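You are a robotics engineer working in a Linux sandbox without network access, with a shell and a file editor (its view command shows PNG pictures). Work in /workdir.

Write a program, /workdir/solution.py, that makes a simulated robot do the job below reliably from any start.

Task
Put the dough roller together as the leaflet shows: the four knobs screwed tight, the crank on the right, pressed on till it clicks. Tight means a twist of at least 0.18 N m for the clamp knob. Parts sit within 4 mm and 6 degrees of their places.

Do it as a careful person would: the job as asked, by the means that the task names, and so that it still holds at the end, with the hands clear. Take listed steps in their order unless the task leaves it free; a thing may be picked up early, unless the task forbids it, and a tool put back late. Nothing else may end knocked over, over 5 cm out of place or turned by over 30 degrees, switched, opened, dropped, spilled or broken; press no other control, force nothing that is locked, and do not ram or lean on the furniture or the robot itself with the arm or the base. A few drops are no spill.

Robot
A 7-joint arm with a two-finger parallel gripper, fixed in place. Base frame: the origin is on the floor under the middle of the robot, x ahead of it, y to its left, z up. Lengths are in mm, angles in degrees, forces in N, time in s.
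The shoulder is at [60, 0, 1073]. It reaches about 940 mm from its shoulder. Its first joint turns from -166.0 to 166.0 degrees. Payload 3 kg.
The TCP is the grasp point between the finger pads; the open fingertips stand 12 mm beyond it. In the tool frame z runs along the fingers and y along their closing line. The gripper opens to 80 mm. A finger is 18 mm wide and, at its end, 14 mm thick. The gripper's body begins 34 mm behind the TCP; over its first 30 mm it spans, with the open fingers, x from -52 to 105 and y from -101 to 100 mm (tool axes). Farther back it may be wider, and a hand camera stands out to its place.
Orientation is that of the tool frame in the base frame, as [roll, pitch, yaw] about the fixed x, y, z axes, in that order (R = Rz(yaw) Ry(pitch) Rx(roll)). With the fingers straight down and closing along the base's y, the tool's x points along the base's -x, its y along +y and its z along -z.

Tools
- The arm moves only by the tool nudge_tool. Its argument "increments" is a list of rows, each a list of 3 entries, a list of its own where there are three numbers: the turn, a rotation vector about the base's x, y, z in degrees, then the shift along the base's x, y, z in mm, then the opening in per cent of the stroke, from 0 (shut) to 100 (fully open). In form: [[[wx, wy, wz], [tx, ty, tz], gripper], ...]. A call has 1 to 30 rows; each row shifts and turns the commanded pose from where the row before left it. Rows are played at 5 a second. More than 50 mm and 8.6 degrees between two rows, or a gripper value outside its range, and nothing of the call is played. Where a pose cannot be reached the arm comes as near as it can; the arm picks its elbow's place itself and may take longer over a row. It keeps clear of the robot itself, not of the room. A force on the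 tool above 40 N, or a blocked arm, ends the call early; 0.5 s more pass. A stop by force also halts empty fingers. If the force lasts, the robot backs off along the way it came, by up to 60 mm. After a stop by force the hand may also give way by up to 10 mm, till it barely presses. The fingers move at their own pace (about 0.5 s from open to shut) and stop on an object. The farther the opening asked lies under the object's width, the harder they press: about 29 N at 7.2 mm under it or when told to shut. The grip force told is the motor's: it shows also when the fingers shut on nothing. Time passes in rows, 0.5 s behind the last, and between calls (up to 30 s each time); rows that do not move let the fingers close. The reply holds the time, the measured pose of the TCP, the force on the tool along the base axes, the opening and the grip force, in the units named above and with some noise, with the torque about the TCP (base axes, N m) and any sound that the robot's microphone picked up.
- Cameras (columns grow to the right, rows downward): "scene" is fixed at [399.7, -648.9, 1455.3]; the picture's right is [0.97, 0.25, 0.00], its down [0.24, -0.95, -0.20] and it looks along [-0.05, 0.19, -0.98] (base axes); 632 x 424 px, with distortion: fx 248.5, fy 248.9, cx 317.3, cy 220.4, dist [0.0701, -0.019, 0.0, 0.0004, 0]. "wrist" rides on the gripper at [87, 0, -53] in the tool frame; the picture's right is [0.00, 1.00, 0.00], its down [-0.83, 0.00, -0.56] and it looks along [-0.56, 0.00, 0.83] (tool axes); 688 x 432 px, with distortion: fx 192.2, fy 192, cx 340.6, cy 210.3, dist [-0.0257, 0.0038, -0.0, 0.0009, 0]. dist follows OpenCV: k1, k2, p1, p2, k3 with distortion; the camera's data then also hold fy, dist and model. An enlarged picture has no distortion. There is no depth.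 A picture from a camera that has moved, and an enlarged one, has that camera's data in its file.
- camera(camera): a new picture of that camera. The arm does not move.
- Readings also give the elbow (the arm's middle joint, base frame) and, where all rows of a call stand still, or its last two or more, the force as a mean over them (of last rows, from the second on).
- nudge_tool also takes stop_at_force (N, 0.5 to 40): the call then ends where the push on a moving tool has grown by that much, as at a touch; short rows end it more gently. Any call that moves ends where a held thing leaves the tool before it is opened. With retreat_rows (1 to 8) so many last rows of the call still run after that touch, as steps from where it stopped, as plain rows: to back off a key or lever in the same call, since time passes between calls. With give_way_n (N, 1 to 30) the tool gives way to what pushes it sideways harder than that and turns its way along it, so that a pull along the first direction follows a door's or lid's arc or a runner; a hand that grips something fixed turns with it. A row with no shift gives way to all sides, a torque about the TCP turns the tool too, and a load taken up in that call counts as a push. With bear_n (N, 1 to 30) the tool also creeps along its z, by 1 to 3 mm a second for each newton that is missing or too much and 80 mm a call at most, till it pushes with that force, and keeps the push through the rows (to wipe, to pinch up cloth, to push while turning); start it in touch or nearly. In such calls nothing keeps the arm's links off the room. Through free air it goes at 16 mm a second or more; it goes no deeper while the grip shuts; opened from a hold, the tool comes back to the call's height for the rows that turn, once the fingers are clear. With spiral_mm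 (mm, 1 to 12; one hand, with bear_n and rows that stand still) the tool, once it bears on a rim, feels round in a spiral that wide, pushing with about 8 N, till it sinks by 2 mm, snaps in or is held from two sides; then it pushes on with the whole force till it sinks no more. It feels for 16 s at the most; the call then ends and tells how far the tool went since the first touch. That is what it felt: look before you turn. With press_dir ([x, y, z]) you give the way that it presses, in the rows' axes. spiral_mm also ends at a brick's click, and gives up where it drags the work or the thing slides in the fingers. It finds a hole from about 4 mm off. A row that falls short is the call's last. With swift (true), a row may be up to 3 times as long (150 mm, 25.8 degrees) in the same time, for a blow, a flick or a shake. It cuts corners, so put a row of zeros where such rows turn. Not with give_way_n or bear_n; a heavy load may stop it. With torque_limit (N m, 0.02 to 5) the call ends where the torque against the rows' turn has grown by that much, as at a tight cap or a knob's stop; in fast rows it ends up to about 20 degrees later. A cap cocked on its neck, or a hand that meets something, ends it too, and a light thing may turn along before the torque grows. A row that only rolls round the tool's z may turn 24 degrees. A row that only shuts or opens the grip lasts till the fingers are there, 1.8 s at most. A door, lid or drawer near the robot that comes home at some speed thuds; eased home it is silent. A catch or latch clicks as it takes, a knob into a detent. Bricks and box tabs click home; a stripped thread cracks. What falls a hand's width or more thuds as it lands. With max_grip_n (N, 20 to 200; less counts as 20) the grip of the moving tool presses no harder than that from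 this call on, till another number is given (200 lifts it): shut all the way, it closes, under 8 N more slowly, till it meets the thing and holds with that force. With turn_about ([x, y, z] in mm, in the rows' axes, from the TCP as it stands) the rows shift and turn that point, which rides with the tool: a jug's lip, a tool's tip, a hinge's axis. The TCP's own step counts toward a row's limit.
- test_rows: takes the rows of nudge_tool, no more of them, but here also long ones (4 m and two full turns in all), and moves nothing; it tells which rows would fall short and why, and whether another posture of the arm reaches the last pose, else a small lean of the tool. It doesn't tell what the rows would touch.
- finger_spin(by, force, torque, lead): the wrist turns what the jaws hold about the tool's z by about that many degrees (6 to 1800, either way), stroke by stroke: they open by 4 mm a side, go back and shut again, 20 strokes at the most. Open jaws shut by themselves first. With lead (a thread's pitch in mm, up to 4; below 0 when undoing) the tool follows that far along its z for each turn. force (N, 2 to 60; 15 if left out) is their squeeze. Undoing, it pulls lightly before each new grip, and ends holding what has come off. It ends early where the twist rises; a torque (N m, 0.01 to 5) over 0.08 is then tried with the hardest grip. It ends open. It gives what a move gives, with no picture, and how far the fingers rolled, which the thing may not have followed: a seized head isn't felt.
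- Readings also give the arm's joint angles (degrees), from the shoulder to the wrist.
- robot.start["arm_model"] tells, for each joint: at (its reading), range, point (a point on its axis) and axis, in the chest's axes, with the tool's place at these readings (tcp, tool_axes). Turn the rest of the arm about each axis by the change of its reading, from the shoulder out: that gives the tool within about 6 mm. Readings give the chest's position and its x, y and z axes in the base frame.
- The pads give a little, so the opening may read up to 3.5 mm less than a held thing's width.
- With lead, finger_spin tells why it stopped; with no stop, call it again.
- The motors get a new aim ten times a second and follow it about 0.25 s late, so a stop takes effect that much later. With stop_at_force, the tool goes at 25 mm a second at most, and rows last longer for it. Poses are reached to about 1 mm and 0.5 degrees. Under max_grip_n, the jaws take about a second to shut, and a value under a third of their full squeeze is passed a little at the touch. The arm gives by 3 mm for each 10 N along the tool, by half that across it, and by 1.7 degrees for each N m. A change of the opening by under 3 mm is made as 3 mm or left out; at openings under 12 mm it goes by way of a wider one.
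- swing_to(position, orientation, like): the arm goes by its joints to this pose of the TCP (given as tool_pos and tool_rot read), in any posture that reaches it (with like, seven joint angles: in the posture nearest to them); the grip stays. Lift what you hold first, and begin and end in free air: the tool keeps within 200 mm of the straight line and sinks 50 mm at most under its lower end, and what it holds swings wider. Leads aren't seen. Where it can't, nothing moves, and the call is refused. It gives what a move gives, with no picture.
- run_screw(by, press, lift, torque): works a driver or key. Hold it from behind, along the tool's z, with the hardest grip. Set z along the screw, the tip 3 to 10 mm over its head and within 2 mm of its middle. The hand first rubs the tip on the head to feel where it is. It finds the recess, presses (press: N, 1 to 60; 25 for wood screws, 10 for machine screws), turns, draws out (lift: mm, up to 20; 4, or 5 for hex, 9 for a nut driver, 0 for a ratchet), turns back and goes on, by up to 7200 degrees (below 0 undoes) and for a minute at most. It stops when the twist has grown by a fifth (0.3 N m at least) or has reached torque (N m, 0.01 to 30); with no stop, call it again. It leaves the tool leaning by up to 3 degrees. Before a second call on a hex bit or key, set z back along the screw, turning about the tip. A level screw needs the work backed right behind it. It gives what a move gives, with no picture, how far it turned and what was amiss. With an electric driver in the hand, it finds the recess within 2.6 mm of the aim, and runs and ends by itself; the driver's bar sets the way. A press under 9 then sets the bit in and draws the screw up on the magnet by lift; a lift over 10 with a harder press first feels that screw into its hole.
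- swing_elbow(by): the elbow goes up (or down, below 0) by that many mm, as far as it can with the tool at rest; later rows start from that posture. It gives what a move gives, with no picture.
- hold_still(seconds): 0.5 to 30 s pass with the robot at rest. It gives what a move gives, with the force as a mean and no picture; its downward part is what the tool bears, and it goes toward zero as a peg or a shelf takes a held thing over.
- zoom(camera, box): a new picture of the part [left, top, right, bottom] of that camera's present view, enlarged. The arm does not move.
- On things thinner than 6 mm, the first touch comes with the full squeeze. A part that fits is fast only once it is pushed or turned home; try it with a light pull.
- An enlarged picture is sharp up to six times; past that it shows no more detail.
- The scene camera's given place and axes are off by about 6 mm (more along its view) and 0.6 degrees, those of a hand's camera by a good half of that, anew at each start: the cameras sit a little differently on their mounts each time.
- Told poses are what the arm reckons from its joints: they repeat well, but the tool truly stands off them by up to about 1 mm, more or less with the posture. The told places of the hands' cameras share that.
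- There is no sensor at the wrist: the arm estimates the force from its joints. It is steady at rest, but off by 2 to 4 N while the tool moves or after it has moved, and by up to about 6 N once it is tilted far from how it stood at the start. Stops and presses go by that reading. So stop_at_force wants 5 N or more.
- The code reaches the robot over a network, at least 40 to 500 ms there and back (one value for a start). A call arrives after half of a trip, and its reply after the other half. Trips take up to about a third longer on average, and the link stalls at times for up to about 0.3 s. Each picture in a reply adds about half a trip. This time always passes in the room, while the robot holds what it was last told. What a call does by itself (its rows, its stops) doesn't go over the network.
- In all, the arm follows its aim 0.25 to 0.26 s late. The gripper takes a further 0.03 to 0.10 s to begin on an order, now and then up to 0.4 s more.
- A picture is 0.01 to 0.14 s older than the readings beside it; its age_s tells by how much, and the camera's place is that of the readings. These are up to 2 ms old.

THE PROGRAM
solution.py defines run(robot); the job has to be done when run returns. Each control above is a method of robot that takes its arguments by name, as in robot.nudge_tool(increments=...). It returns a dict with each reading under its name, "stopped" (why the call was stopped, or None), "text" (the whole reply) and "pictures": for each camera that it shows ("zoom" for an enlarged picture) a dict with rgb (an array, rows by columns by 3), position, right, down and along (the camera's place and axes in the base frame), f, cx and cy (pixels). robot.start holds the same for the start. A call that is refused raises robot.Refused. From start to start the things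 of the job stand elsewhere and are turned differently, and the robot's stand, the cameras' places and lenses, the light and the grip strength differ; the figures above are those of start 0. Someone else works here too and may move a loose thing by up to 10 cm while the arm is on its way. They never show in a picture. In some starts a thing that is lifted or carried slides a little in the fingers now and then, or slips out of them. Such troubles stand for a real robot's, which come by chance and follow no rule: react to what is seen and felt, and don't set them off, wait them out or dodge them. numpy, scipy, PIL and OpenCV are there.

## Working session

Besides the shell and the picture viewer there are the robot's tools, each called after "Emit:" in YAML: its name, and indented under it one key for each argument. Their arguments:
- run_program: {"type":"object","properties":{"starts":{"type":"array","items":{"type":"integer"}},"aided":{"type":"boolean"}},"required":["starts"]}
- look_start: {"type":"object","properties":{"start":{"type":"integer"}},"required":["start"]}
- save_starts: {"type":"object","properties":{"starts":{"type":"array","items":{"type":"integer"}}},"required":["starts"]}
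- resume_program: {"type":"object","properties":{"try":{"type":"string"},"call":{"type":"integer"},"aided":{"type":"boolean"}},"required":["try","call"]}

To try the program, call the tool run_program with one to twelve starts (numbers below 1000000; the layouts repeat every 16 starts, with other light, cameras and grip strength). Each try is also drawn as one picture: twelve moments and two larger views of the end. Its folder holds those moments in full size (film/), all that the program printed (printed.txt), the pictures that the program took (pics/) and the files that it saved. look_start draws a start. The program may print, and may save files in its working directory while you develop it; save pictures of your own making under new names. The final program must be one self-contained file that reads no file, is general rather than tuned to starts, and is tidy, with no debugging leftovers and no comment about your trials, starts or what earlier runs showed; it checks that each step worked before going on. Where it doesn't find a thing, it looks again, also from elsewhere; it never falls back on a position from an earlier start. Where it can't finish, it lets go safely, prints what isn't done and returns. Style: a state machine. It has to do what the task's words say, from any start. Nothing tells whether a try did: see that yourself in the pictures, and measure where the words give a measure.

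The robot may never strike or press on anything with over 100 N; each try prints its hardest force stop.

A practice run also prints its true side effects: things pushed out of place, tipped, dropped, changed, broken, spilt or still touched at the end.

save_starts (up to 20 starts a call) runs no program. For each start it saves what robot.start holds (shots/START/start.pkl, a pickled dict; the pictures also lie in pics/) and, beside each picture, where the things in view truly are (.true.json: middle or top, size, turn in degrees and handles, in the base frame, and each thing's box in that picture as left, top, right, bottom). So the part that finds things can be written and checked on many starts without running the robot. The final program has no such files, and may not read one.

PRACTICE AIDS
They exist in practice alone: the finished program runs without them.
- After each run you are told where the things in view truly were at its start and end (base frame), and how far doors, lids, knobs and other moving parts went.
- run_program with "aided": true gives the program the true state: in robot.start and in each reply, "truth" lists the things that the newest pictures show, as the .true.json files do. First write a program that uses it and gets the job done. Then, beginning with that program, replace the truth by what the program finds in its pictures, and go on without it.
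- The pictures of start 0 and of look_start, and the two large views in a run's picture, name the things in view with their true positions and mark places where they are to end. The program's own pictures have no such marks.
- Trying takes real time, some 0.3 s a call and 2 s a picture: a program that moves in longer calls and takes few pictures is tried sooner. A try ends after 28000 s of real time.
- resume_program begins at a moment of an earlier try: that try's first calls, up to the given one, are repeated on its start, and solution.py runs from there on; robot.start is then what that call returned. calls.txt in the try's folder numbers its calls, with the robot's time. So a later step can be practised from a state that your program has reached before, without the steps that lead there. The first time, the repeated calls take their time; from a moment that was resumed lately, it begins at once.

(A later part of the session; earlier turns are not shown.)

```bash
cd /workdir && cat src/i_job.py
```

```text
# --------------------------------------------------------------------------
# The job
# --------------------------------------------------------------------------

TOUCH = 9.0                 # N at which a careful move stops
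CLICK_FORCE = 30.0
TIGHT = 0.26                # N m asked of a knob, with a reserve over the 0.18 that it needs
THREAD_PITCH = 1.25
MAX_SETBACKS = 14           # for one part
STATIONS = (-340, -170, 0, 170, 340)


class Job:
    """A state machine. Each state does one step, checks it and returns the next state, or raises a Setback."""

    def __init__(self, robot):
        self.arm = Arm(robot)
        self.scene = self.pilot = self.plan = None
        self.surveyed = False
        self.shape = None           # the kind of part that is to be fitted next
        self.part = None            # the one that was chosen
        self.grasp = self.insertion = None
        self.views = []             # of the chosen part
        self.failed = []            # tool poses at which taking it didn't work
        self.unchecked = False      # whether the last part on the frame has yet to be found in its place
        self.tight = False          # whether it has been tightened, if it is a knob
        self.setbacks = self.regrips = 0

    def run(self):
        state = self.find_frame
        while state:
            log("STATE", state.__name__, self.arm.reply["t"], cpu())  # dbg
            keep(self, state)  # dbg
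            try:
                state = state()
            except Exception as trouble:
                trace(trouble)  # dbg
                state = None if state == self.give_up else self.retry(self.recover, trouble)
        print(self.report())

    def retry(self, state, reason):
        print(f"Setback: {reason}")
        log("SETBACK", reason)  # dbg
        self.setbacks += 1
        return state if self.setbacks < MAX_SETBACKS else self.give_up

    def report(self):
        if not self.scene:
            return "Not done: the frame wasn't found."
        fitted = Counter(thing.shape for thing in self.scene.fitted[:-1 if self.unchecked else None])
        left = [f"{len(joint.seats) - fitted[shape]} x {shape.name}"
                for shape, joint in JOINTS.items() if fitted[shape] < len(joint.seats)]
        return f"Not done: {', '.join(left)} still to be fitted." if left else "The dough roller is assembled."

    # ---- finding things

    def find_frame(self):
        """Looks down at where the scene camera suggests the frame, else along an arc around the robot."""
        arm = self.arm
        levels = arm.shoulder[2] + np.arange(-420, -170, 40)
        spots = [s.thing.pose[:3, 3] for s in sight_frame(View(arm.whole_picture("scene")), levels)[:2]]
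        spots += [arm.shoulder + 540 * turn(Z, arm.azimuth(arm.tool[:3, 3]) + angle) @ X
                  for angle in (0, 40, 80, -40, -80)]
        height = max(arm.tool[2, 3], arm.shoulder[2])
        for spot in spots:
            T = pose((*spot[:2], height), pointing_down(arm.azimuth(spot), 15))
            q = arm.posture(T)[0]
            if q is not None and arm.swing(T, q):
                view = arm.look()
                for frame, support in sight_frame(view, levels)[:1]:
                    log("frame", frame.pose, support, truly(frame))  # dbg
                    if support.share > 0.4:
                        self.scene = Scene(frame.pose, table_colour([view], frame.pose))
                        self.pilot = Pilot(arm, self.scene)
                        self.plan = self.pilot.plan
                        return self.survey
        self.setbacks += 4
        return self.retry(self.find_frame, "the frame isn't to be seen")

    def survey(self):
        """Finds the leaflet, measures the frame and the camera's mount, and then finds the parts."""
        arm, scene, pilot = self.arm, self.scene, self.pilot
        for aside in (0, 170, -170):
            pilot.station(aside, -25)
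            scene.find_large(LEAFLET, [arm.look()])
            if LEAFLET in scene.around:
                break
        far, near = pilot.overview(STATIONS), pilot.circle_frame()
        frame, correction = rough_calibration(near, scene.frame, scene.table)
        frame, correction = calibrate(near + far, frame, arm.correction @ correction)
        support = edge_support(FRAME, frame, near)
        log("calibrated", frame, correction, support, truly(Thing(FRAME, frame)))  # dbg
        if support.share < 0.5 or support.views < 2:
            self.setbacks += 3
            return self.retry(self.find_frame, "the frame can't be measured")
        scene.frame, scene.table, arm.correction = frame, table_colour(near, frame), correction
        scene.review(far)
        scene.find_large(BOARD, far)
        for k, view in enumerate(far): shot("far", view, scene.everything())  # dbg
        self.surveyed, self.setbacks = True, 0
        return self.next_step

    def next_step(self):
        self.shape = next((shape for shape in JOINTS if self.scene.free_seats(shape)), None)
        if not self.shape:
            return self.finish
        return self.choose if self.candidates() and not self.pilot.lost else self.search

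    def candidates(self):
        return [thing for thing in self.scene.loose if thing.shape is self.shape]

    def search(self):
        """Looks where the part was last known to be, then over the whole table, then around the larger things."""
        scene, pilot = self.scene, self.pilot
        looks = [lambda: pilot.overview(STATIONS), pilot.circle_frame,
                 *(functools.partial(pilot.look_round, scene.around[shape], 300, 60)
                   for shape in (BOARD, CRADLE) if shape in scene.around),
                 lambda: pilot.overview((-560, -450, -255, -85, 85, 255, 450, 560))]
        if pilot.lost:
            below = Thing(pilot.lost.shape, shifted(pilot.lost.pose, (scene.level - lowest(pilot.lost)) * Z))
            looks.insert(0, lambda: pilot.look_round(below, 300, 130))
        pilot.lost = None
        for count, look in enumerate(looks):
            views = look()
            scene.review(views)
            for view in views: shot("search", view, scene.everything())  # dbg
            if self.candidates() and (count or scene.missing(self.shape) <= 0):
                return self.choose
        self.setbacks += 3
        raise Setback(f"no {self.shape.name} is to be seen")

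    def choose(self):
        """Takes a close look at the freest part of the kind needed, and plans how to take it."""
        scene, plan = self.scene, self.plan

        def promise(thing):
            tried = sum(np.linalg.norm(T[:3, 3] - middle(thing)) < 45 for T in self.failed)
            return gap(thing, scene.standing(thing), 30.0) - 40 * tried

        rough = max(self.candidates(), key=promise)
        self.views = self.pilot.look_round(rough, 210, 55)
        scene.review(self.views)
        for view in self.views: shot("near", view, scene.everything())  # dbg
        self.part = min(self.candidates(), key=lambda t: np.linalg.norm(middle(t) - middle(rough)), default=None)
        if not self.part or np.linalg.norm(middle(self.part) - middle(rough)) > 25:
            self.pilot.lost = rough if scene.missing(self.shape) > 0 else None
            raise Setback(f"the {self.shape.name} isn't where it was seen")
        cost, self.grasp = plan.grasp(self.part, plan.insertion, self.failed)
        if not self.grasp and self.regrips < 4:
            cost, self.grasp = plan.grasp(self.part, plan.easing, self.failed)
        if not self.grasp:
            self.failed.append(self.part.pose)
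            raise Setback(f"there is no way to take the {self.shape.name}")
        log("  grasp", cost, self.grasp.grip.tool, self.grasp.grip.width, self.grasp.opening)  # dbg
        return self.pick

    # ---- taking a part

    def pick(self):
        arm, scene, pilot = self.arm, self.scene, self.pilot
        (shape, seen), (grip, opening) = self.part, self.grasp
        arm.grip(opening)
        pilot.travel(drawn_back(seen @ grip.tool, APPROACH))
        view, others = pilot.look(self.part, 15), scene.standing(self.part)
        now, support = appraise(shape, [seen], [view], stiffness_of((2, 2, 1, 2, 2, 3)), others, least=0.15)
        log("  last look", support, apart(now.pose, seen), truly(self.part))  # dbg
        shot("last", view, [self.part])  # dbg
        if support.share < 0.3 or np.linalg.norm(middle(now) - middle(self.part)) > 3:
            self.failed.append(seen @ grip.tool)
            self.lose_sight(f"the {shape.name} has moved")
        T = fit(shape, seen, [view, *self.views], stiffness_of((1, 1, 1, 1, 1, 1)), others, (1.2, 0.8)) @ grip.tool
        pilot.ensure(arm.line(drawn_back(T, 30), step=20.0, rest=0))
        arm.glide(T, TOUCH)
        off = apply(inv(T), arm.tool[:3, 3])
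        if np.linalg.norm(off) > 3:
            self.failed.append(T)
            self.lose_sight(f"the fingers met something at the {shape.name}")
        arm.grip(0)
        log("  gripped", off, arm.width, "of", grip.width)  # dbg
        if not -4 < arm.width - grip.width < 2.5:
            arm.grip(opening)
            self.failed.append(T)
            self.lose_sight(f"the fingers didn't close on the {shape.name}")
        scene.forget(self.part)
        pilot.held, pilot.width = Thing(shape, shifted(inv(grip.tool), -off * (1, 0, 1))), grip.width
        return self.lift

    def lose_sight(self, reason):
        """Calls it a setback that the chosen part isn't as it was seen."""
        self.pilot.lost = self.part
        raise Setback(reason)

    def lift(self):
        arm, pilot = self.arm, self.pilot
        start = arm.aim
        self.failed.append(start)
        pilot.ensure(arm.line(shifted(start, 20 * Z), step=5.0, rest=0, stop_at_force=20))
        pilot.ensure(arm.line(shifted(start, 60 * Z), step=15.0))
        return self.carry

    def carry(self):
        """Sees how the part sits in the fingers, brings it above its place and sees that the frame is there."""
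        arm, scene, pilot, plan = self.arm, self.scene, self.pilot, self.plan
        view = pilot.look(pilot.riders(arm.tool)[1], 15)
        pilot.measure_load(view)
        shot("held", view, view.cover[1:])  # dbg
        cost, self.insertion = plan.insertion(pilot.held, pilot.width)
        if not self.insertion:
            return self.put_down
        log("  insertion", cost, *self.insertion)  # dbg
        T = plan.tool_for(self.insertion.seat, pilot.held, JOINTS[self.shape].mouth + STANDOFF)
        pilot.travel(shifted(T, (scene.level + STUD_TOP + 40 - min(map(lowest, pilot.riders(T)))) * Z))
        pilot.watch_frame([pilot.look(scene.machine()[0], 10)])
        return self.align

    def put_down(self):
        """Puts the part down in a free place, so that it can be taken in another way."""
        arm, pilot = self.arm, self.pilot
        self.regrips += 1
        for _ in range(2):
            T = self.plan.resting(pilot.held, pilot.width)[1]
            if T is None:
                raise Setback(f"there is no place to put the {self.shape.name} down")
            pilot.travel(shifted(T, 35 * Z))
            before = pilot.held
            pilot.measure_load(pilot.look(pilot.riders(arm.tool)[1], 15))
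            if apart(pilot.held.pose, before.pose)[1] < 4:
                break
        arm.line(shifted(arm.aim, -40 * Z), step=2.0, stop_at_force=6)
        pilot.check_load()
        self.scene.loose.append(pilot.let_go())
        pilot.back_off()
        return self.next_step

    # ---- fitting it

    def align(self):
        """Lines the part up with its place, looking at it until it stays still in the fingers."""
        arm, pilot, plan = self.arm, self.pilot, self.plan
        out = JOINTS[self.shape].mouth + STANDOFF
        for _ in range(5):
            pilot.travel(plan.tool_for(self.insertion.seat, pilot.held, out))
            view = pilot.look(pilot.riders(arm.tool)[1], 25)
            pilot.measure_load(view)
            shot("align", view, [*self.scene.machine(), view.cover[1]])  # dbg
            self.insertion = plan.insertion(pilot.held, pilot.width, self.insertion.seat)[1]
            if not self.insertion:
                raise Setback(f"the {self.shape.name} has turned in the fingers")
            mm, degrees = apart(plan.tool_for(self.insertion.seat, pilot.held, out), arm.tool)
            if mm < 2.5 and degrees < 3:
                pilot.ensure(arm.line(self.tool_at(out), rest=0))
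                return self.start_thread if self.shape is KNOB else self.insert
        raise Setback(f"the {self.shape.name} doesn't stay still in the fingers")

    def tool_at(self, out):
        return self.plan.tool_for(self.insertion.seat, self.pilot.held, out)

    def way_out(self):
        return self.scene.frame[:3, :3] @ JOINTS[self.shape].way

    def how_far_out(self):
        return (self.arm.tool - self.tool_at(0))[:3, 3] @ self.way_out()

    def insert(self):
        arm, pilot, joint, depth = self.arm, self.pilot, JOINTS[self.shape], self.insertion.depth
        arm.glide(self.tool_at(max(joint.mouth - 8, depth - 2.5)), TOUCH, step=2.0)
        pilot.check_load()
        log("  entered", self.how_far_out() - joint.mouth, arm.reply["contact_force"], arm.reply["stopped"])  # dbg
        if arm.reply["stopped"] and self.how_far_out() > joint.mouth - 4:
            return self.withdraw(f"the {self.shape.name} didn't go in")
        if self.shape is CRANK:
            return self.click_on
        arm.line(shifted(arm.aim, (depth - 1.5 - self.how_far_out()) * Z), step=5.0, stop_at_force=TOUCH + 3)
        pilot.check_load()
        log("  down", self.how_far_out(), "of", depth, arm.reply["contact_force"], arm.reply["stopped"])  # dbg
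        if self.shape in ROLLERS and self.how_far_out() > 3.5:
            return self.withdraw(f"the {self.shape.name} didn't sink into its bearings")
        return self.release

    def withdraw(self, reason):
        """Takes the part back out of its place and calls that a setback; if it holds fast, lets it be."""
        self.arm.relax()
        far = JOINTS[self.shape].mouth + STANDOFF - self.how_far_out()
        if self.arm.line(shifted(self.arm.aim, far * self.way_out()), step=2.0, stop_at_force=14):
            raise Setback(reason)
        self.pilot.check_load()
        return self.release

    def start_thread(self):
        """Presses the knob lightly onto its stud, turns it, and tries with a light pull whether it has caught."""
        arm, pilot, joint = self.arm, self.pilot, JOINTS[KNOB]
        arm.glide(self.tool_at(joint.mouth - 3), 25, step=1.0)
        log("  pressed", self.how_far_out() - joint.mouth, (arm.tool - arm.aim)[:3, 3], arm.reply["contact_force"], arm.reply["stopped"])  # dbg
        arm.relax((1, 1, 0))
        pilot.ensure(arm.arc(middle(pilot.riders(arm.tool)[1]), Z, -joint.twist))
        pressed = arm.tool
        log("  turned", self.how_far_out() - joint.mouth, (arm.tool - arm.aim)[:3, 3], arm.reply["contact_force"])  # dbg
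        pilot.ensure(arm.line(shifted(arm.aim, (pressed - arm.aim)[:3, 3] + 3 * Z), step=1.0, rest=2))
        log("  pulled", (arm.tool - pressed)[2, 3], arm.reply["contact_force"])  # dbg
        if arm.tool[2, 3] - pressed[2, 3] > 1.3:
            return self.withdraw("the knob didn't catch the thread")
        return self.release

    def click_on(self):
        arm, way = self.arm, self.way_out()
        for _ in range(12):
            free = arm.line(shifted(arm.aim, -2 * way), step=1.0, stop_at_force=CLICK_FORCE)
            log("  push", self.how_far_out(), np.dot(arm.reply["contact_force"], way), arm.reply["stopped"], arm.heard("snap", "click"))  # dbg
            if arm.heard("snap", "click"):
                return self.release
            self.pilot.check_load()
            if not free or np.dot(arm.reply["contact_force"], way) > CLICK_FORCE:
                break
        return self.withdraw("the crank didn't click")

    def release(self):
        self.arm.relax()
        self.leave_on_frame(self.pilot.let_go())
        if self.shape is KNOB:
            return self.tighten
        self.pilot.back_off()
        return self.check

    def leave_on_frame(self, part):
        self.scene.fitted.append(Thing(part.shape, inv(self.scene.frame) @ part.pose))
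        self.unchecked, self.tight = True, False

    def tighten(self):
        """Takes the knob squarely from above and screws it down until the twist is reached twice."""
        arm, scene, pilot = self.arm, self.scene, self.pilot
        low = apply(scene.frame, self.insertion.seat[:3, 3] + 6 * Z)
        point = low + max(0, scene.fitted[-1].pose[2, 3] - self.insertion.seat[2, 3]) * Z
        T = min((pose(point, pointing_down(heading(-arm.tool[:3, 0]) + yaw)) for yaw in range(0, 360, 30)),
                key=lambda T: self.plan.effort(T) + apart(T, arm.tool)[1] / 20)
        if np.any(np.greater(apart(T, arm.tool), (5, 6))):
            pilot.get_clear()
            arm.grip(38)
            pilot.travel(drawn_back(T, 40))
        if not arm.glide(T, TOUCH):
            raise Setback("the fingers met something at the knob")
        if QUICK and len(scene.free_seats(KNOB)) < 3: pilot.back_off(); scene.fitted.pop(); return self.done(self.insertion.seat)  # dbg
        reached = 0
        for _ in range(5):
            arm.spin(by=1800 if not reached else 90, force=20, torque=TIGHT - 0.03 * reached, lead=THREAD_PITCH)
            log("  spun", arm.reply.get("fingers rolled"), arm.tool[:3, 3] - low, arm.reply["stopped"])  # dbg
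            reached = reached + 1 if "twist" in (arm.reply["stopped"] or "") else 0
            if reached == 2:
                break
            pilot.ensure(arm.line(pose((*low[:2], max(low[2], arm.tool[2, 3])), arm.tool[:3, :3])))
        self.tight = reached == 2
        pilot.ensure(arm.line(drawn_back(arm.tool, 45), step=15.0, rest=0))
        return self.check

    def examine(self, seat, views):
        """Finds the last part at or near its seat: the sighting, its offset in the frame's axes and its slant."""
        scene, shape = self.scene, self.shape
        if shape is CRANK:
            starts = [pose(seat[:3, 3], R) for R in rolls(X, seat[:3, :3], 6)]
        elif shape in ROLLERS:
            starts = [seat] + [shifted(seat, (0, y, 6)) for y in (-14, -7, 7, 14)]
        else:
            starts = [shifted(seat, out * Z) for out in np.arange(0, JOINTS[shape].mouth + 3, 3.5)]
        stiffness = stiffness_of((2, 2, 3, 5 if shape is CRANK else 3, 2, 2), scene.frame[:3, :3])
        others = scene.machine()[:-1] + scene.loose
        sighting = appraise(shape, [scene.frame @ T for T in starts], views, stiffness, others, least=0.2)
        T, axis = inv(scene.frame) @ sighting.thing.pose, X if shape in ROLLERS else Z
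        log("  examined", shape.name, sighting.support, T[:3, 3] - seat[:3, 3], angle_between(T[:3, :3] @ axis, seat[:3, :3] @ axis), truly(sighting.thing))  # dbg
        for view in views: shot("check", view, [*others, sighting.thing])  # dbg
        return sighting, T[:3, 3] - seat[:3, 3], angle_between(T[:3, :3] @ axis, seat[:3, :3] @ axis)

    def check(self):
        """Looks whether the part sits in its place."""
        scene, pilot, seat = self.scene, self.pilot, self.insertion.seat
        views = pilot.look_round(scene.machine()[-1], 210, 50)
        pilot.watch_frame(views)
        (part, support), off, slant = self.examine(seat, views)
        expected = scene.machine()[-1]
        scene.fitted.pop()
        self.unchecked = False
        if support.share < 0.35:
            pilot.lost, self.insertion = expected, None
            raise Setback(f"the {self.shape.name} isn't in its place")
        if np.all(np.abs(off) < (3.5, 2.5, 2.5)) and slant < 5 and (self.tight or self.shape is not KNOB):
            return self.done(inv(scene.frame) @ part.pose if self.shape is CRANK else seat)
        if self.shape in (TALL, TOP, KNOB) and np.linalg.norm(off[:2]) < 4 and self.regrips < 3:
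            self.leave_on_frame(part)
            self.regrips += 1
            return self.retry(self.tighten if self.shape is KNOB else self.press, f"the {self.shape.name} isn't home")
        scene.loose.append(part)
        self.insertion = None
        raise Setback(f"the {self.shape.name} sits badly")

    def done(self, seat):
        self.scene.fitted.append(Thing(self.shape, seat))
        self.insertion, self.unchecked, self.setbacks, self.regrips = None, False, 0, 0
        self.failed, self.pilot.visited = [], []
        return self.next_step

    def press(self):
        """Pushes a block that sticks on the studs home with the shut fingertips."""
        arm, scene, pilot = self.arm, self.scene, self.pilot
        seat = self.insertion.seat[:3, 3]
        tip = apply(scene.frame, seat + (4 * np.sign(seat[0]), 0, self.shape.bounds[1, 2] + 12))
        T = min((pose(tip, pointing_down(heading(scene.frame[:3, 1]) + yaw)) for yaw in (0, 180)),
                key=self.plan.effort)
        above = scene.fitted[-1].pose[2, 3] - seat[2] + 15
        arm.grip(0)
        pilot.travel(shifted(T, above * Z))
        arm.line(shifted(T, -2 * Z), step=3.0, stop_at_force=15)
        pilot.ensure(arm.line(shifted(T, (above + 40) * Z), step=20.0, rest=0))
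        return self.check

    # ---- the end, good or bad

    def recover(self):
        """Gets clear after a setback and takes the work up again."""
        arm, pilot = self.arm, self.pilot
        if not self.surveyed:
            return self.find_frame
        arm.relax()
        if pilot.held and pilot.holding():
            pilot.ensure(arm.line(shifted(arm.tool, 15 * Z), step=5.0, stop_at_force=20))
            return self.put_down if self.setbacks % 5 == 0 else self.carry
        pilot.check_load()
        if pilot.lost and self.insertion and self.left_at_seat(pilot.lost):
            self.leave_on_frame(pilot.lost)
            pilot.lost = None
        pilot.get_clear()
        return self.check if self.unchecked else self.next_step

    def left_at_seat(self, part):
        """Whether a part left the fingers so near its seat that it may have landed there."""
        off = (inv(self.scene.frame) @ part.pose - self.insertion.seat)[:3, 3]
        return part.shape is not CRANK and np.linalg.norm(off[:2]) < 8 and not self.unchecked

    def finish(self):
        self.pilot.station(0, 10)
        return None

    def give_up(self):
        """Puts down what it holds and takes the hand away."""
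        pilot = self.pilot
        if pilot:
            self.arm.relax()
            if pilot.held and pilot.holding():
                self.put_down()
            pilot.held = None
            pilot.get_clear()
            pilot.station(0, 10)
        return None


def run(robot):
    Job(robot).run()
```

```bash
cd /workdir && cat src/a_geometry.py src/b_parts.py
```

```text
import functools
import itertools
from collections import Counter, namedtuple

import cv2
import numpy as np
from scipy.spatial.transform import Rotation

# --------------------------------------------------------------------------
# Poses (4 x 4 matrices; mm and degrees)
# --------------------------------------------------------------------------

X, Y, Z = np.eye(3)


def unit(v):
    return np.asarray(v, float) / np.linalg.norm(v)


def turn(axis, degrees):
    return Rotation.from_rotvec(np.asarray(axis, float) * degrees, degrees=True).as_matrix()


def rotvec(R):
    return Rotation.from_matrix(R).as_rotvec(degrees=True)


def pose(p=(0, 0, 0), R=np.eye(3)):
    T = np.eye(4)
    T[:3, :3], T[:3, 3] = R, p
    return T


def inv(T):
    return pose(-T[:3, :3].T @ T[:3, 3], T[:3, :3].T)


def apply(T, P):
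    return np.asarray(P, float) @ T[:3, :3].T + T[:3, 3]


def shifted(T, d):
    return pose(T[:3, 3] + d, T[:3, :3])


def heading(v):
    return np.degrees(np.arctan2(v[1], v[0]))


def angle_between(a, b):
    return np.degrees(np.arccos(np.clip(unit(a) @ unit(b), -1, 1)))


def apart(A, B):
    """How far two poses differ, in mm and in degrees."""
    cosine = ((A[:3, :3] * B[:3, :3]).sum() - 1) / 2
    return np.linalg.norm(A[:3, 3] - B[:3, 3]), np.degrees(np.arccos(np.clip(cosine, -1, 1)))


def across(v):
    """A direction square to v."""
    return unit(np.cross(v, np.eye(3)[np.argmin(np.abs(v))]))


def about(point, R):
    """The move that turns by R about a point."""
    return pose(point - R @ point, R)


def ring(count):
    a = (np.arange(count) + 0.5) * 2 * np.pi / count
    return np.cos(a)[:, None], np.sin(a)[:, None]


def spread(lo, hi, step):
    count = max(1, int(round(abs(hi - lo) / step)))
    return lo + (np.arange(count) + 0.5) * (hi - lo) / count


# --------------------------------------------------------------------------
# Shapes: solids to hide and bump into, edges to fit, skin to match in colour
# --------------------------------------------------------------------------

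Thing = namedtuple("Thing", "shape pose")


class Shape:
    def __init__(self, name, step=3.0, colour=None, lift=10.0, berth=0.0):
        self.name, self.step, self.berth = name, step, berth        # berth: how far to keep off its solids
        self.colour, self.lift = colour, lift       # its main colour, and about how high over its origin that is
        self.boxes, self.cylinders, self.flanks = [], [], []
        self.rests, self.twins = [], []     # the ways in which it can lie; moves that leave it looking alike
        self.phases = [np.eye(4)]           # turns about its z to try, if it has a pattern all round
        self.edges = np.zeros((0, 14))      # point, tangent, two face normals, weight, group
        self.skin = np.zeros((0, 8))        # point, normal, colour, area

    def add_edges(self, P, T, n1, n2, weight):
        rows = np.zeros((len(P), 14))
        rows[:, :3], rows[:, 3:6], rows[:, 6:9], rows[:, 9:12], rows[:, 12] = P, T, n1, n2, weight
        rows[:, 13] = self.edges[-1, 13] + 1 if len(self.edges) else 0
        self.edges = np.vstack([self.edges, rows])

    def add_skin(self, P, N, colour, area):
        rows = np.zeros((len(P), 8))
        rows[:, :3], rows[:, 3:6], rows[:, 6], rows[:, 7] = P, N, -1 if colour is None else colour, area / len(P)
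        self.skin = np.vstack([self.skin, rows])

    def line(self, a, b, n1, n2, weight=1.0):
        a, b = np.array(a, float), np.array(b, float)
        s = spread(0, 1, self.step / np.linalg.norm(b - a))[:, None]
        self.add_edges(a + s * (b - a), unit(b - a), n1, n2, weight)

    def circle(self, centre, normal, radius, weight=1.0, rim=False, step=None):
        """A circle on a face; a rim is also seen from the side."""
        u = np.roll(np.abs(normal), 1)
        v = np.cross(normal, u)
        c, s = ring(int(2 * np.pi * radius / (step or self.step)) + 4)
        out = c * u + s * v
        self.add_edges(centre + radius * out, c * v - s * u, normal, out if rim else normal, weight)

    def box(self, lo, hi, colour=None, weight=1.0, foot=None):
        """A box; foot is the weight of its lowest edges if they differ."""
        ends = np.array([lo, hi], float)
        self.boxes.append(ends)
        for k, (i, j) in enumerate(((1, 2), (2, 0), (0, 1))):
            for a, b in itertools.product((0, 1), repeat=2):
                pts = ends.copy()
                pts[:, i], pts[:, j] = ends[a, i], ends[b, j]
                w = foot if foot is not None and pts[1, 2] == ends[0, 2] else weight
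                if w:
                    self.line(*pts, np.eye(3)[i] * (2 * a - 1), np.eye(3)[j] * (2 * b - 1), w)
            grid = np.array(list(itertools.product(spread(*ends[:, i], 2 * self.step),
                                                   spread(*ends[:, j], 2 * self.step))))
            for side in (0, 1):
                P = np.zeros((len(grid), 3))
                P[:, k], P[:, [i, j]] = ends[side, k], grid
                self.add_skin(P, np.eye(3)[k] * (2 * side - 1), colour, np.prod((ends[1] - ends[0])[[i, j]]))

    def cylinder(self, a, b, radius, colour=None, weight=1.0, rims=(1.0, 1.0)):
        """A cylinder from a to b along one of the axes."""
        a, b = np.array(a, float), np.array(b, float)
        axis = unit(b - a)
        self.cylinders.append((a, b, radius))
        if weight:
            self.flanks.append((a, b, radius, weight))
        u = np.roll(np.abs(axis), 1)
        c, s = ring(max(6, int(np.pi * radius / self.step)))
        out = c * u + s * np.cross(axis, u)
        length = np.linalg.norm(b - a)
        steps, radii = spread(0, length, 2 * self.step), spread(0, radius, 2 * self.step)
        for t in steps:
            self.add_skin(a + t * axis + radius * out, out, colour, 2 * np.pi * radius * length / len(steps))
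        for end, normal, w in ((a, -axis, rims[0]), (b, axis, rims[1])):
            for r in radii:
                self.add_skin(end + r * out, normal, colour, 2 * np.pi * r * radius / len(radii))
            if w:
                self.circle(end, normal, radius, w, rim=True)

    def cut(self, centre, axis, radius):
        """Takes the edges and the skin away where a round groove or hole runs."""
        def outside(P):
            return np.linalg.norm(np.cross(P[:, :3] - centre, axis), axis=1) > radius
        self.edges = self.edges[outside(self.edges)]
        self.skin[~outside(self.skin), 6] = -1

    def outline(self, eye):
        """Edge points that face the eye: points, tangents, weights, outward normals, groups."""
        E = self.edges
        look = eye - E[:, :3]
        look /= np.linalg.norm(look, axis=1)[:, None]
        f1, f2 = (look * E[:, 6:9]).sum(1), (look * E[:, 9:12]).sum(1)
        border = (f1 > 0.03) != (f2 > 0.03)
        out = np.where(border[:, None], E[:, 6:9] + E[:, 9:12], 0)
        rounded = np.abs((E[:, 6:9] * E[:, 9:12]).sum(1) - 0.7) < 0.1      # such an edge shows only as a border
        seen = border | ((f1 > 0.03) & ~rounded)
        rows = [np.c_[E[:, :6], E[:, 12] * np.where(border, 1, 0.7), out, E[:, 13]][seen]]
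        for k, (a, b, radius, weight) in enumerate(self.flanks):
            axis = unit(b - a)
            d = eye - a - axis * ((eye - a) @ axis)
            far = np.linalg.norm(d)
            if far > 1.3 * radius:
                c = radius / far
                s = spread(0, 1, self.step / np.linalg.norm(b - a))[:, None]
                for side in (-1, 1):
                    n = (c * d + side * np.sqrt(1 - c * c) * np.cross(axis, d)) / far
                    rest = np.r_[axis, weight, n, -1 - k]
                    rows.append(np.c_[a + s * (b - a) + radius * n, np.tile(rest, (len(s), 1))])
        return np.vstack(rows)

    def hides(self, eye, P, grow):
        """Which points lie in or behind the solids, these grown by so much."""
        D = P - eye
        D = np.where(np.abs(D) < 1e-9, 1e-9, D)
        hidden = np.zeros(len(P), bool)
        for lo, hi in self.boxes:
            t0, t1 = (lo - grow - eye) / D, (hi + grow - eye) / D
            near, far = np.minimum(t0, t1).max(1), np.maximum(t0, t1).min(1)
            hidden |= (near < far) & (near < 1) & (far > 0)
        for a, b, radius in self.cylinders:
            length = np.linalg.norm(b - a)
            axis = (b - a) / length
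            e0, de = (eye - a) @ axis, D @ axis
            t0, t1 = (-grow - e0) / de, (length + grow - e0) / de
            o, d = eye - a - e0 * axis, D - de[:, None] * axis
            dd, od = (d * d).sum(1) + 1e-9, d @ o
            disc = od * od - dd * (o @ o - (radius + grow) ** 2)
            root = np.sqrt(np.maximum(disc, 0))
            near = np.maximum(np.minimum(t0, t1), (-od - root) / dd)
            far = np.minimum(np.maximum(t0, t1), (-od + root) / dd)
            hidden |= (disc > 0) & (near < far) & (near < 1) & (far > 0)
        return hidden

    def distance(self, P):
        """How far each point is from the solids; below zero inside."""
        best = np.full(len(P), np.inf)
        gaps = [np.maximum(lo - P, P - hi) for lo, hi in self.boxes]
        for a, b, radius in self.cylinders:
            length = np.linalg.norm(b - a)
            along = (P - a) @ (b - a) / length
            across = np.sqrt(np.maximum(((P - a) ** 2).sum(1) - along ** 2, 0))
            gaps.append(np.c_[across - radius, np.maximum(-along, along - length)])
        for g in gaps:
            best = np.minimum(best, np.linalg.norm(np.maximum(g, 0), axis=1) + np.minimum(g.max(1), 0))
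        return best - self.berth

    def probe(self):
        """Points all over it, for telling how near it comes to something."""
        box_corners = [c for box in self.boxes for c in itertools.product(*box.T)]
        return np.vstack([self.skin[:, :3], self.edges[:, :3], np.reshape(box_corners, (-1, 3))])

    def bounds(self):
        return np.array([self.probe.min(0) - self.berth, self.probe.max(0) + self.berth])

    def radius(self):
        return np.linalg.norm(self.bounds[1] - self.bounds[0]) / 2


def middle(thing):
    return apply(thing.pose, thing.shape.bounds.mean(0))


def corners(thing):
    return apply(thing.pose, list(itertools.product(*thing.shape.bounds.T)))


def lowest(thing):
    return (thing.shape.probe @ thing.pose[2, :3]).min() + thing.pose[2, 3]


def gap(thing, others, far):
    """How near a thing comes to the others, or far if that is less; below zero where they overlap."""
    centre = middle(thing)
    for other in others:
        if np.linalg.norm(centre - middle(other)) < thing.shape.radius + other.shape.radius + far:
            for a, b in ((thing, other), (other, thing)):
                P = apply(inv(b.pose) @ a.pose, a.shape.probe)
                P = P[((P > b.shape.bounds[0] - far) & (P < b.shape.bounds[1] + far)).all(1)]
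                if len(P):
                    far = min(far, b.shape.distance(P).min())
    return far


def overlap(a, b, depth=4.0):
    """Whether one of two things reaches that deep into the other."""
    def inside(a, b):
        P = a.shape.skin[:, :3] - depth * a.shape.skin[:, 3:6]
        return b.shape.distance(apply(inv(b.pose) @ a.pose, P)).min() < 0
    return gap(a, [b], 1.0) < 1.0 and (inside(a, b) or inside(b, a))


# --------------------------------------------------------------------------
# The dough roller's parts and the things around them
# --------------------------------------------------------------------------

RED, PINK, NOT_RED, CREAM, BLACK, STEEL, WOOD, BRASS, MIRROR, EDGE = range(10)

WALL_X, STUD_Y = 88.0, 27.0         # the studs stand at +-WALL_X, +-STUD_Y in the frame
SHAFT_Z, STUD_TOP = 74.5, 144.0     # heights over the frame's foot
TALL_H, TOP_H, KNOB_H = 42.0, 20.0, 20.0
BOARD_H, KNOB_LOBES = 8.0, 12
COLLAR_X, SHAFT_END = 103.0, 117.0  # along the drive roller, from its middle
CRANK_THROW, HUB_LENGTH = 56.0, 20.3


def rest_on(shape, R, height, yaws):
    """Notes a way in which the shape can lie: its axes, its origin's height and the headings that differ."""
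    shape.rests.append((R, height, yaws))


def make_frame():
    """Origin under its middle, the label at -y, so that its right side is +x."""
    s = Shape("frame", 4.0, RED)
    s.box((-109.8, -69.8, 2), (109.8, 69.8, 18.3), RED, weight=0.4, foot=0.15)
    for x in (-WALL_X, WALL_X):
        s.box((x - 7.9, -37.8, 21.2), (x + 7.9, 37.8, SHAFT_Z), RED, foot=0.4)
        s.cut((x, 0, SHAFT_Z), X, 7.0)
        for y in (-STUD_Y, STUD_Y):
            s.cylinder((x, y, SHAFT_Z), (x, y, STUD_TOP - 1), 3.87, weight=0.3, rims=(0, 0))
            s.circle(np.array([x, y, STUD_TOP]), Z, 3.0, step=1.2)
    s.skin = s.skin[~((np.abs(s.skin[:, 0]) < 63) & (np.abs(s.skin[:, 1] + 54) < 11) & (s.skin[:, 5] > 0))]
    for y in (-58.5, -49.5):
        s.add_skin(np.c_[spread(-58, 58, 4.0), np.full((29, 2), (y, 21.3))], Z, NOT_RED, 1200.0)
    corners = [(-60.2, -61.3, 21.3), (60.2, -61.3, 21.3), (60.2, -46.8, 21.3), (-60.2, -46.8, 21.3)]
    for k in range(4):
        s.line(corners[k - 1], corners[k], Z, Z, 2.0)
    rest_on(s, np.eye(3), 0, range(0, 360, 12))
    return s


def make_roller(name, drive):
    """Along x; the drive roller has its collar and its long end at +x."""
    s = Shape(name, 3.0, STEEL)
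    s.cylinder((-76.4, 0, 0), (76.4, 0, 0), 20.0, STEEL, rims=(2.0, 2.0))
    s.cylinder((-98.4, 0, 0), (-78, 0, 0), 6.0, STEEL, weight=0.4, rims=(2.0, 0))
    if drive:
        s.cylinder((78, 0, 0), (99.2, 0, 0), 6.0, STEEL, weight=0.4, rims=(0, 0))
        s.cylinder((99.2, 0, 0), (COLLAR_X, 0, 0), 9.6, BRASS, rims=(2.0, 2.0))
        s.cylinder((COLLAR_X, 0, 0), (SHAFT_END - 0.8, 0, 0), 6.0, STEEL, weight=0.4, rims=(0, 2.0))
    else:
        s.cylinder((78, 0, 0), (98.4, 0, 0), 6.0, STEEL, weight=0.4, rims=(0, 2.0))
    rest_on(s, np.eye(3), 23, range(0, 360 if drive else 180, 10))
    s.twins = [pose(R=turn(Z, 180))] if drive else []
    return s


def make_block(name, height, colour, grooves):
    """Origin in its middle, its length along y; grooves tells on which of its z faces they run."""
    s, h = Shape(name, 2.0, colour), height / 2 - 0.1
    s.box((-7.9, -37.85, -h), (7.9, 37.85, h), colour)
    for side in grooves:
        s.cut((0, 0, side * h), X, 7.0)
        a = np.radians(spread(0, 180, 22.5))[:, None]
        for face in (-1, 1):
            s.line((-7.9, face * 6.5, side * h), (7.9, face * 6.5, side * h), side * Z, side * Z, 0.7)
            s.add_edges(face * 7.9 * X + side * h * Z + 6.4 * (np.cos(a) * Y - side * np.sin(a) * Z),
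                        np.sin(a) * Y + side * np.cos(a) * Z, face * X, face * X, 1.0)
    for y in (-STUD_Y, STUD_Y):
        on_face = np.abs(s.skin[:, 5]) > 0.5
        s.skin[on_face & (np.hypot(s.skin[:, 0], s.skin[:, 1] - y) < 5.8), 6] = -1
        for side in (-1, 1):
            s.circle(np.array([0, y, side * h]), side * Z, 4.6, 1.5, step=1.8)
    rest_on(s, np.eye(3), height / 2, range(0, 180, 12))
    rest_on(s, turn(Y, 90), 8, range(0, 360 // len(grooves), 12))
    rest_on(s, turn(X, 90), 38, range(0, 360 // len(grooves), 15))
    if len(grooves) == 1:
        rest_on(s, turn(Y, 180), height / 2, range(0, 180, 12))
        s.twins = [pose(R=turn(Y, 180))]
    return s


def make_knob():
    """Origin in its middle; the threaded hole opens towards -z."""
    s = Shape("knob", 1.6, BLACK)
    s.cylinder((0, 0, -4.5), (0, 0, 8.2), 12.2, BLACK, weight=0.3, rims=(0, 0))
    s.cylinder((0, 0, -10), (0, 0, -4.5), 8.05, BLACK, weight=0.3, rims=(1.0, 0))
    s.circle(-10 * Z, -Z, 4.2)
    s.flanks[0] = (*s.flanks[0][:2], 12.65, 0.3)
    cos, sin = ring(5 * KNOB_LOBES)
    phase, out = KNOB_LOBES * np.arctan2(sin, cos), cos * X + sin * Y
    radius = 12.35 + 0.47 * np.cos(phase)
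    along = radius * np.cross(Z, out) - 0.47 * KNOB_LOBES * np.sin(phase) * out
    along /= np.linalg.norm(along, axis=1)[:, None]
    side = np.cross(along, Z)
    s.add_edges(0.9 * radius * out + 10.05 * Z, along, Z, side, 0.8)
    s.add_edges(radius * out + 8.2 * Z, along, (side + Z) / np.sqrt(2), side, 0.6)
    s.add_edges(radius * out - 4.5 * Z, along, -Z, side, 0.6)
    rest_on(s, np.eye(3), KNOB_H / 2, [0])
    rest_on(s, turn(Y, 180), KNOB_H / 2, [0])
    rest_on(s, turn(Y, 90), 12.5, range(0, 360, 20))
    s.twins = [pose(R=turn(Y, 180))]
    s.phases = [pose(R=turn(Z, third * 120 / KNOB_LOBES)) for third in (0, -1, 1)]
    return s


def make_crank():
    """Origin in the socket's mouth, z along hub and handle, x along the arm."""
    s = Shape("crank", 2.0, STEEL)
    s.cylinder((0, 0, 0), (0, 0, HUB_LENGTH), 12.0, STEEL)
    s.circle(np.zeros(3), -Z, 7.0, 0.5)
    s.box((11, -7.3, 14.2), (63.7, 7.3, 19.0), MIRROR)
    s.cylinder((CRANK_THROW, 0, 30), (CRANK_THROW, 0, 68), 9.95, WOOD, rims=(0, 0))
    s.cylinder((CRANK_THROW, 0, 68), (CRANK_THROW, 0, 70.5), 8.6, WOOD, weight=0, rims=(0, 0.6))
    s.cylinder((CRANK_THROW, 0, 19), (CRANK_THROW, 0, 30), 8.0, WOOD, weight=0, rims=(0, 0))
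    rest_on(s, np.eye(3), 4, range(0, 360, 15))
    for side in (-90, 90):
        rest_on(s, turn(X, side), 12, range(0, 360, 12))
    s.twins = [about(10 * Z, turn(axis, angle)) for axis in (X, Z) for angle in (-11, 11)]
    return s


def make_board():
    """The parts board with the peg and the rest for the crank."""
    s = Shape("board", 6.0, WOOD)
    s.box((-105, -125, 0), (105, 125, BOARD_H - 0.5), WOOD, foot=0.3)
    s.step = 1.5
    s.cylinder((75, 30, BOARD_H), (75, 30, 20), 5.0, rims=(0, 1.0))
    s.box((63, 80, BOARD_H), (87, 92, 22), foot=0)
    rest_on(s, np.eye(3), 0, range(0, 360, 10))
    s.twins = [pose(R=turn(Z, 180))]
    return s


def make_slab(name, lo, hi):
    s = Shape(name, 12.0)
    s.box(lo, hi)
    return s


def make_leaflet():
    """A sheet with three rows of red drawings that leans back on a stand; origin under its lowest row."""
    s = Shape("leaflet", 12.0, RED, lift=27.0, berth=35.0)
    foot, up, normal = np.array([0, -14.0, 3]), turn(X, -30) @ Z, turn(X, -30) @ -Y

    def on_sheet(across, along):
        return np.array([foot + u * X + w * up for u in across for w in along])

    border = on_sheet((-210, 210), (0, 297))[[0, 1, 3, 2]]
    for k in range(4):
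        s.line(border[k - 1], border[k], normal, normal)
    for u, w in itertools.product((-136, 0, 136), (27, 115, 203)):
        drawing = on_sheet(u + np.array([-16, 0, 16]), (w - 4, w + 4))
        s.add_skin(drawing, normal, RED if (u, w) == (0, 27) else PINK, 1500.0)
        s.add_skin(on_sheet((u - 62, u + 62), (w, w + 30)), normal, NOT_RED, 500.0)
        s.add_skin(on_sheet((u - 20, u + 20), [w + 64]), normal, NOT_RED, 500.0)
    s.boxes = [np.array([(-209, y + 11, z - 16), (209, 166, z + 16)]) for _, y, z in on_sheet([0], spread(0, 297, 37))]
    rest_on(s, np.eye(3), 0, range(0, 360, 10))
    return s


@functools.lru_cache(None)
def make_hand(opening, whole=False):
    """The gripper in the tool frame; whole adds the camera and the arm's last link."""
    s, y = Shape("hand"), opening / 2
    for lo, hi in (((-9, y, -9), (9, y + 14.5, 12)), ((-10, y + 5, -24), (10, y + 22, -9)),
                   ((-10.5, y, -34), (10.5, y + 26.5, -24))):
        s.boxes += [np.array([lo, hi]), np.array([hi, lo]) * (1, -1, 1)]
    s.boxes += [((-20, -102, -55), (20, 102, -34)), ((-27, -104, -80), (27, 104, -55)),
                ((-32, -104, -145), (32, 104, -80)), ((-54, -24, -92), (-25, 24, -47))]
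    if whole:
        s.boxes += [((68, -14, -85), (108, 14, -45)), ((20, -14, -105), (85, 14, -60)),
                    ((-48, -48, -260), (48, 48, -105))]
    s.boxes = [np.sort(np.array(b, float), axis=0) for b in s.boxes]
    return s


FRAME = make_frame()
DRIVE, PLAIN = make_roller("drive roller", True), make_roller("plain roller", False)
TALL = make_block("tall block", TALL_H, CREAM, (-1, 1))
TOP = make_block("top block", TOP_H, RED, (-1,))
KNOB, CRANK = make_knob(), make_crank()
BOARD, LEAFLET = make_board(), make_leaflet()
CRADLE = make_slab("cradle", (-135, -90, 0), (135, 90, BOARD_H - 1))
WRIST = make_slab("wrist", (-55, -55, -55), (55, 55, 55))
ROLLERS = (DRIVE, PLAIN)


# --------------------------------------------------------------------------
# How the parts go together, and how they can be held and put down
# --------------------------------------------------------------------------

# seats: where its origin ends, in the frame's axes; turns: the ways round that fit; way: the way out of the seat;
# mouth: how far out it comes free; stop: how far out a straight push ends; early: how far out it may be let go;
# twist: how far it is screwed on before it is let go.
Joint = namedtuple("Joint", "seats turns way mouth stop early twist", defaults=(0, 0, 0))


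def rolls(axis, first=np.eye(3), step=15):
    return [turn(axis, angle) @ first for angle in range(0, 360, step)]


def on_walls(height, ys=(0,)):
    return [np.array([x, y, height]) for x in (-WALL_X, WALL_X) for y in ys]


UPPER_SHAFT_Z = SHAFT_Z + TALL_H
STUD_FREE = STUD_TOP - UPPER_SHAFT_Z - TOP_H
JOINTS = {      # in the leaflet's order
    DRIVE: Joint([SHAFT_Z * Z], rolls(X), Z, 22.0),
    TALL: Joint(on_walls(SHAFT_Z + TALL_H / 2), [np.eye(3), turn(X, 180), turn(Y, 180), turn(Z, 180)],
                Z, STUD_TOP - SHAFT_Z, early=36),
    PLAIN: Joint([UPPER_SHAFT_Z * Z], rolls(X) + rolls(X, turn(Z, 180)), Z, 22.0),
    TOP: Joint(on_walls(UPPER_SHAFT_Z + TOP_H / 2), [np.eye(3), turn(Z, 180)], Z, STUD_FREE + TOP_H, early=19),
    KNOB: Joint(on_walls(UPPER_SHAFT_Z + TOP_H + KNOB_H / 2, (-STUD_Y, STUD_Y)), rolls(Z),
                Z, STUD_FREE, stop=STUD_FREE - 0.8, twist=60),
    CRANK: Joint([np.array([COLLAR_X, 0, SHAFT_Z])], rolls(X, turn(Y, 90)), X, SHAFT_END - COLLAR_X)}

# How a part may be let go on the table, the best first: an axis of it, its angle to the vertical, the slack.
STANDS = {DRIVE: [(X, 90, 6)], PLAIN: [(X, 90, 6)],
          TALL: [(Z, 0, 10), (Z, 180, 10), (X, 0, 25), (X, 180, 25), (Y, 0, 4), (Y, 180, 4)],
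          TOP: [(Z, 0, 20), (X, 0, 25), (X, 180, 25), (Z, 180, 20), (Y, 0, 4), (Y, 180, 4)],
          KNOB: [(Z, 0, 22), (Z, 90, 16), (Z, 180, 25)],
          CRANK: [(Y, 0, 16), (Y, 180, 16)]}

Grip = namedtuple("Grip", "tool width cost")      # the tool's pose in the part's axes


def grip_at(point, closing, approach, width, cost):
    return [Grip(pose(point, np.c_[np.cross(y, approach), y, approach]), width, cost) for y in (closing, -closing)]


def flat_grips(centre, size, axis, cost):
    """Grips on two opposite faces of a box, from all sides and to several depths."""
    grips, closing = [], np.eye(3)[axis]
    for angle in range(0, 360, 15):
        approach = turn(closing, angle) @ across(closing)
        edge = (np.array(size) / 2 / (np.abs(approach) + 1e-9)).min()
        for depth, extra in ((7, 0.1), (4, 0), (1, 0.6), (-2, 1.3)):
            grips += grip_at(centre - (edge - depth) * approach, closing, approach, size[axis], cost + extra)
    return grips


def round_grips(centre, axis, width, leans, backs, cost, step=15):
    """Grips across a cylinder; leans maps the angles towards its axis to their cost, backs the TCP's distances."""
    grips = []
    for angle in np.arange(0, 360, step):
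        square = turn(axis, angle) @ across(axis)
        for (lean, a), (back, b) in itertools.product(leans.items(), backs.items()):
            approach = square * np.cos(np.radians(lean)) + axis * np.sin(np.radians(lean))
            grips += grip_at(centre - back * approach, np.cross(axis, square), approach, width, cost + a + b)
    return grips


@functools.lru_cache(None)
def grips_of(shape):
    if shape in ROLLERS:
        leans = {a: abs(a) / 40 for a in np.arange(-30, 31, 7.5)}
        return [grip for x in (0, -15, 15)
                for grip in round_grips(x * X, X, 40, leans, {2: 0, 6: 0.6}, abs(x) / 12, 7.5)]
    if shape is KNOB:
        return round_grips(2 * Z, Z, 25.5, {a: 0 for a in range(-90, 91, 15)}, {4: 0, 7: 0.6}, 0, 22.5)
    if shape is CRANK:
        leans, backs = {a: abs(a) / 60 for a in range(-90, 46, 15)}, {3: 0, 6: 0.6, 8: 1.8}
        return ([grip for z in (34, 40, 47, 54, 61)
                 for grip in round_grips(CRANK_THROW * X + z * Z, Z, 20, leans, backs, abs(z - 40) / 20)]
                + flat_grips(CRANK_THROW * X + 42.4 * Z, (16, 16, 56.3), 2, 1.0)
                + flat_grips(29 * X + 16.6 * Z, (8, 14.6, 4.8), 2, 1.5)
                + flat_grips(HUB_LENGTH / 2 * Z, (18, 18, HUB_LENGTH), 2, 2.0))
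    height = TALL_H if shape is TALL else TOP_H
    return (flat_grips(0 * Y, (16, 76, height), 0, 0) + flat_grips(0 * Y, (16, 76, height), 1, 0.5)
            + [grip for y in (-14, 14) for axis in (0, 2) for grip in flat_grips(y * Y, (16, 48, height), axis, 1.0)])
```

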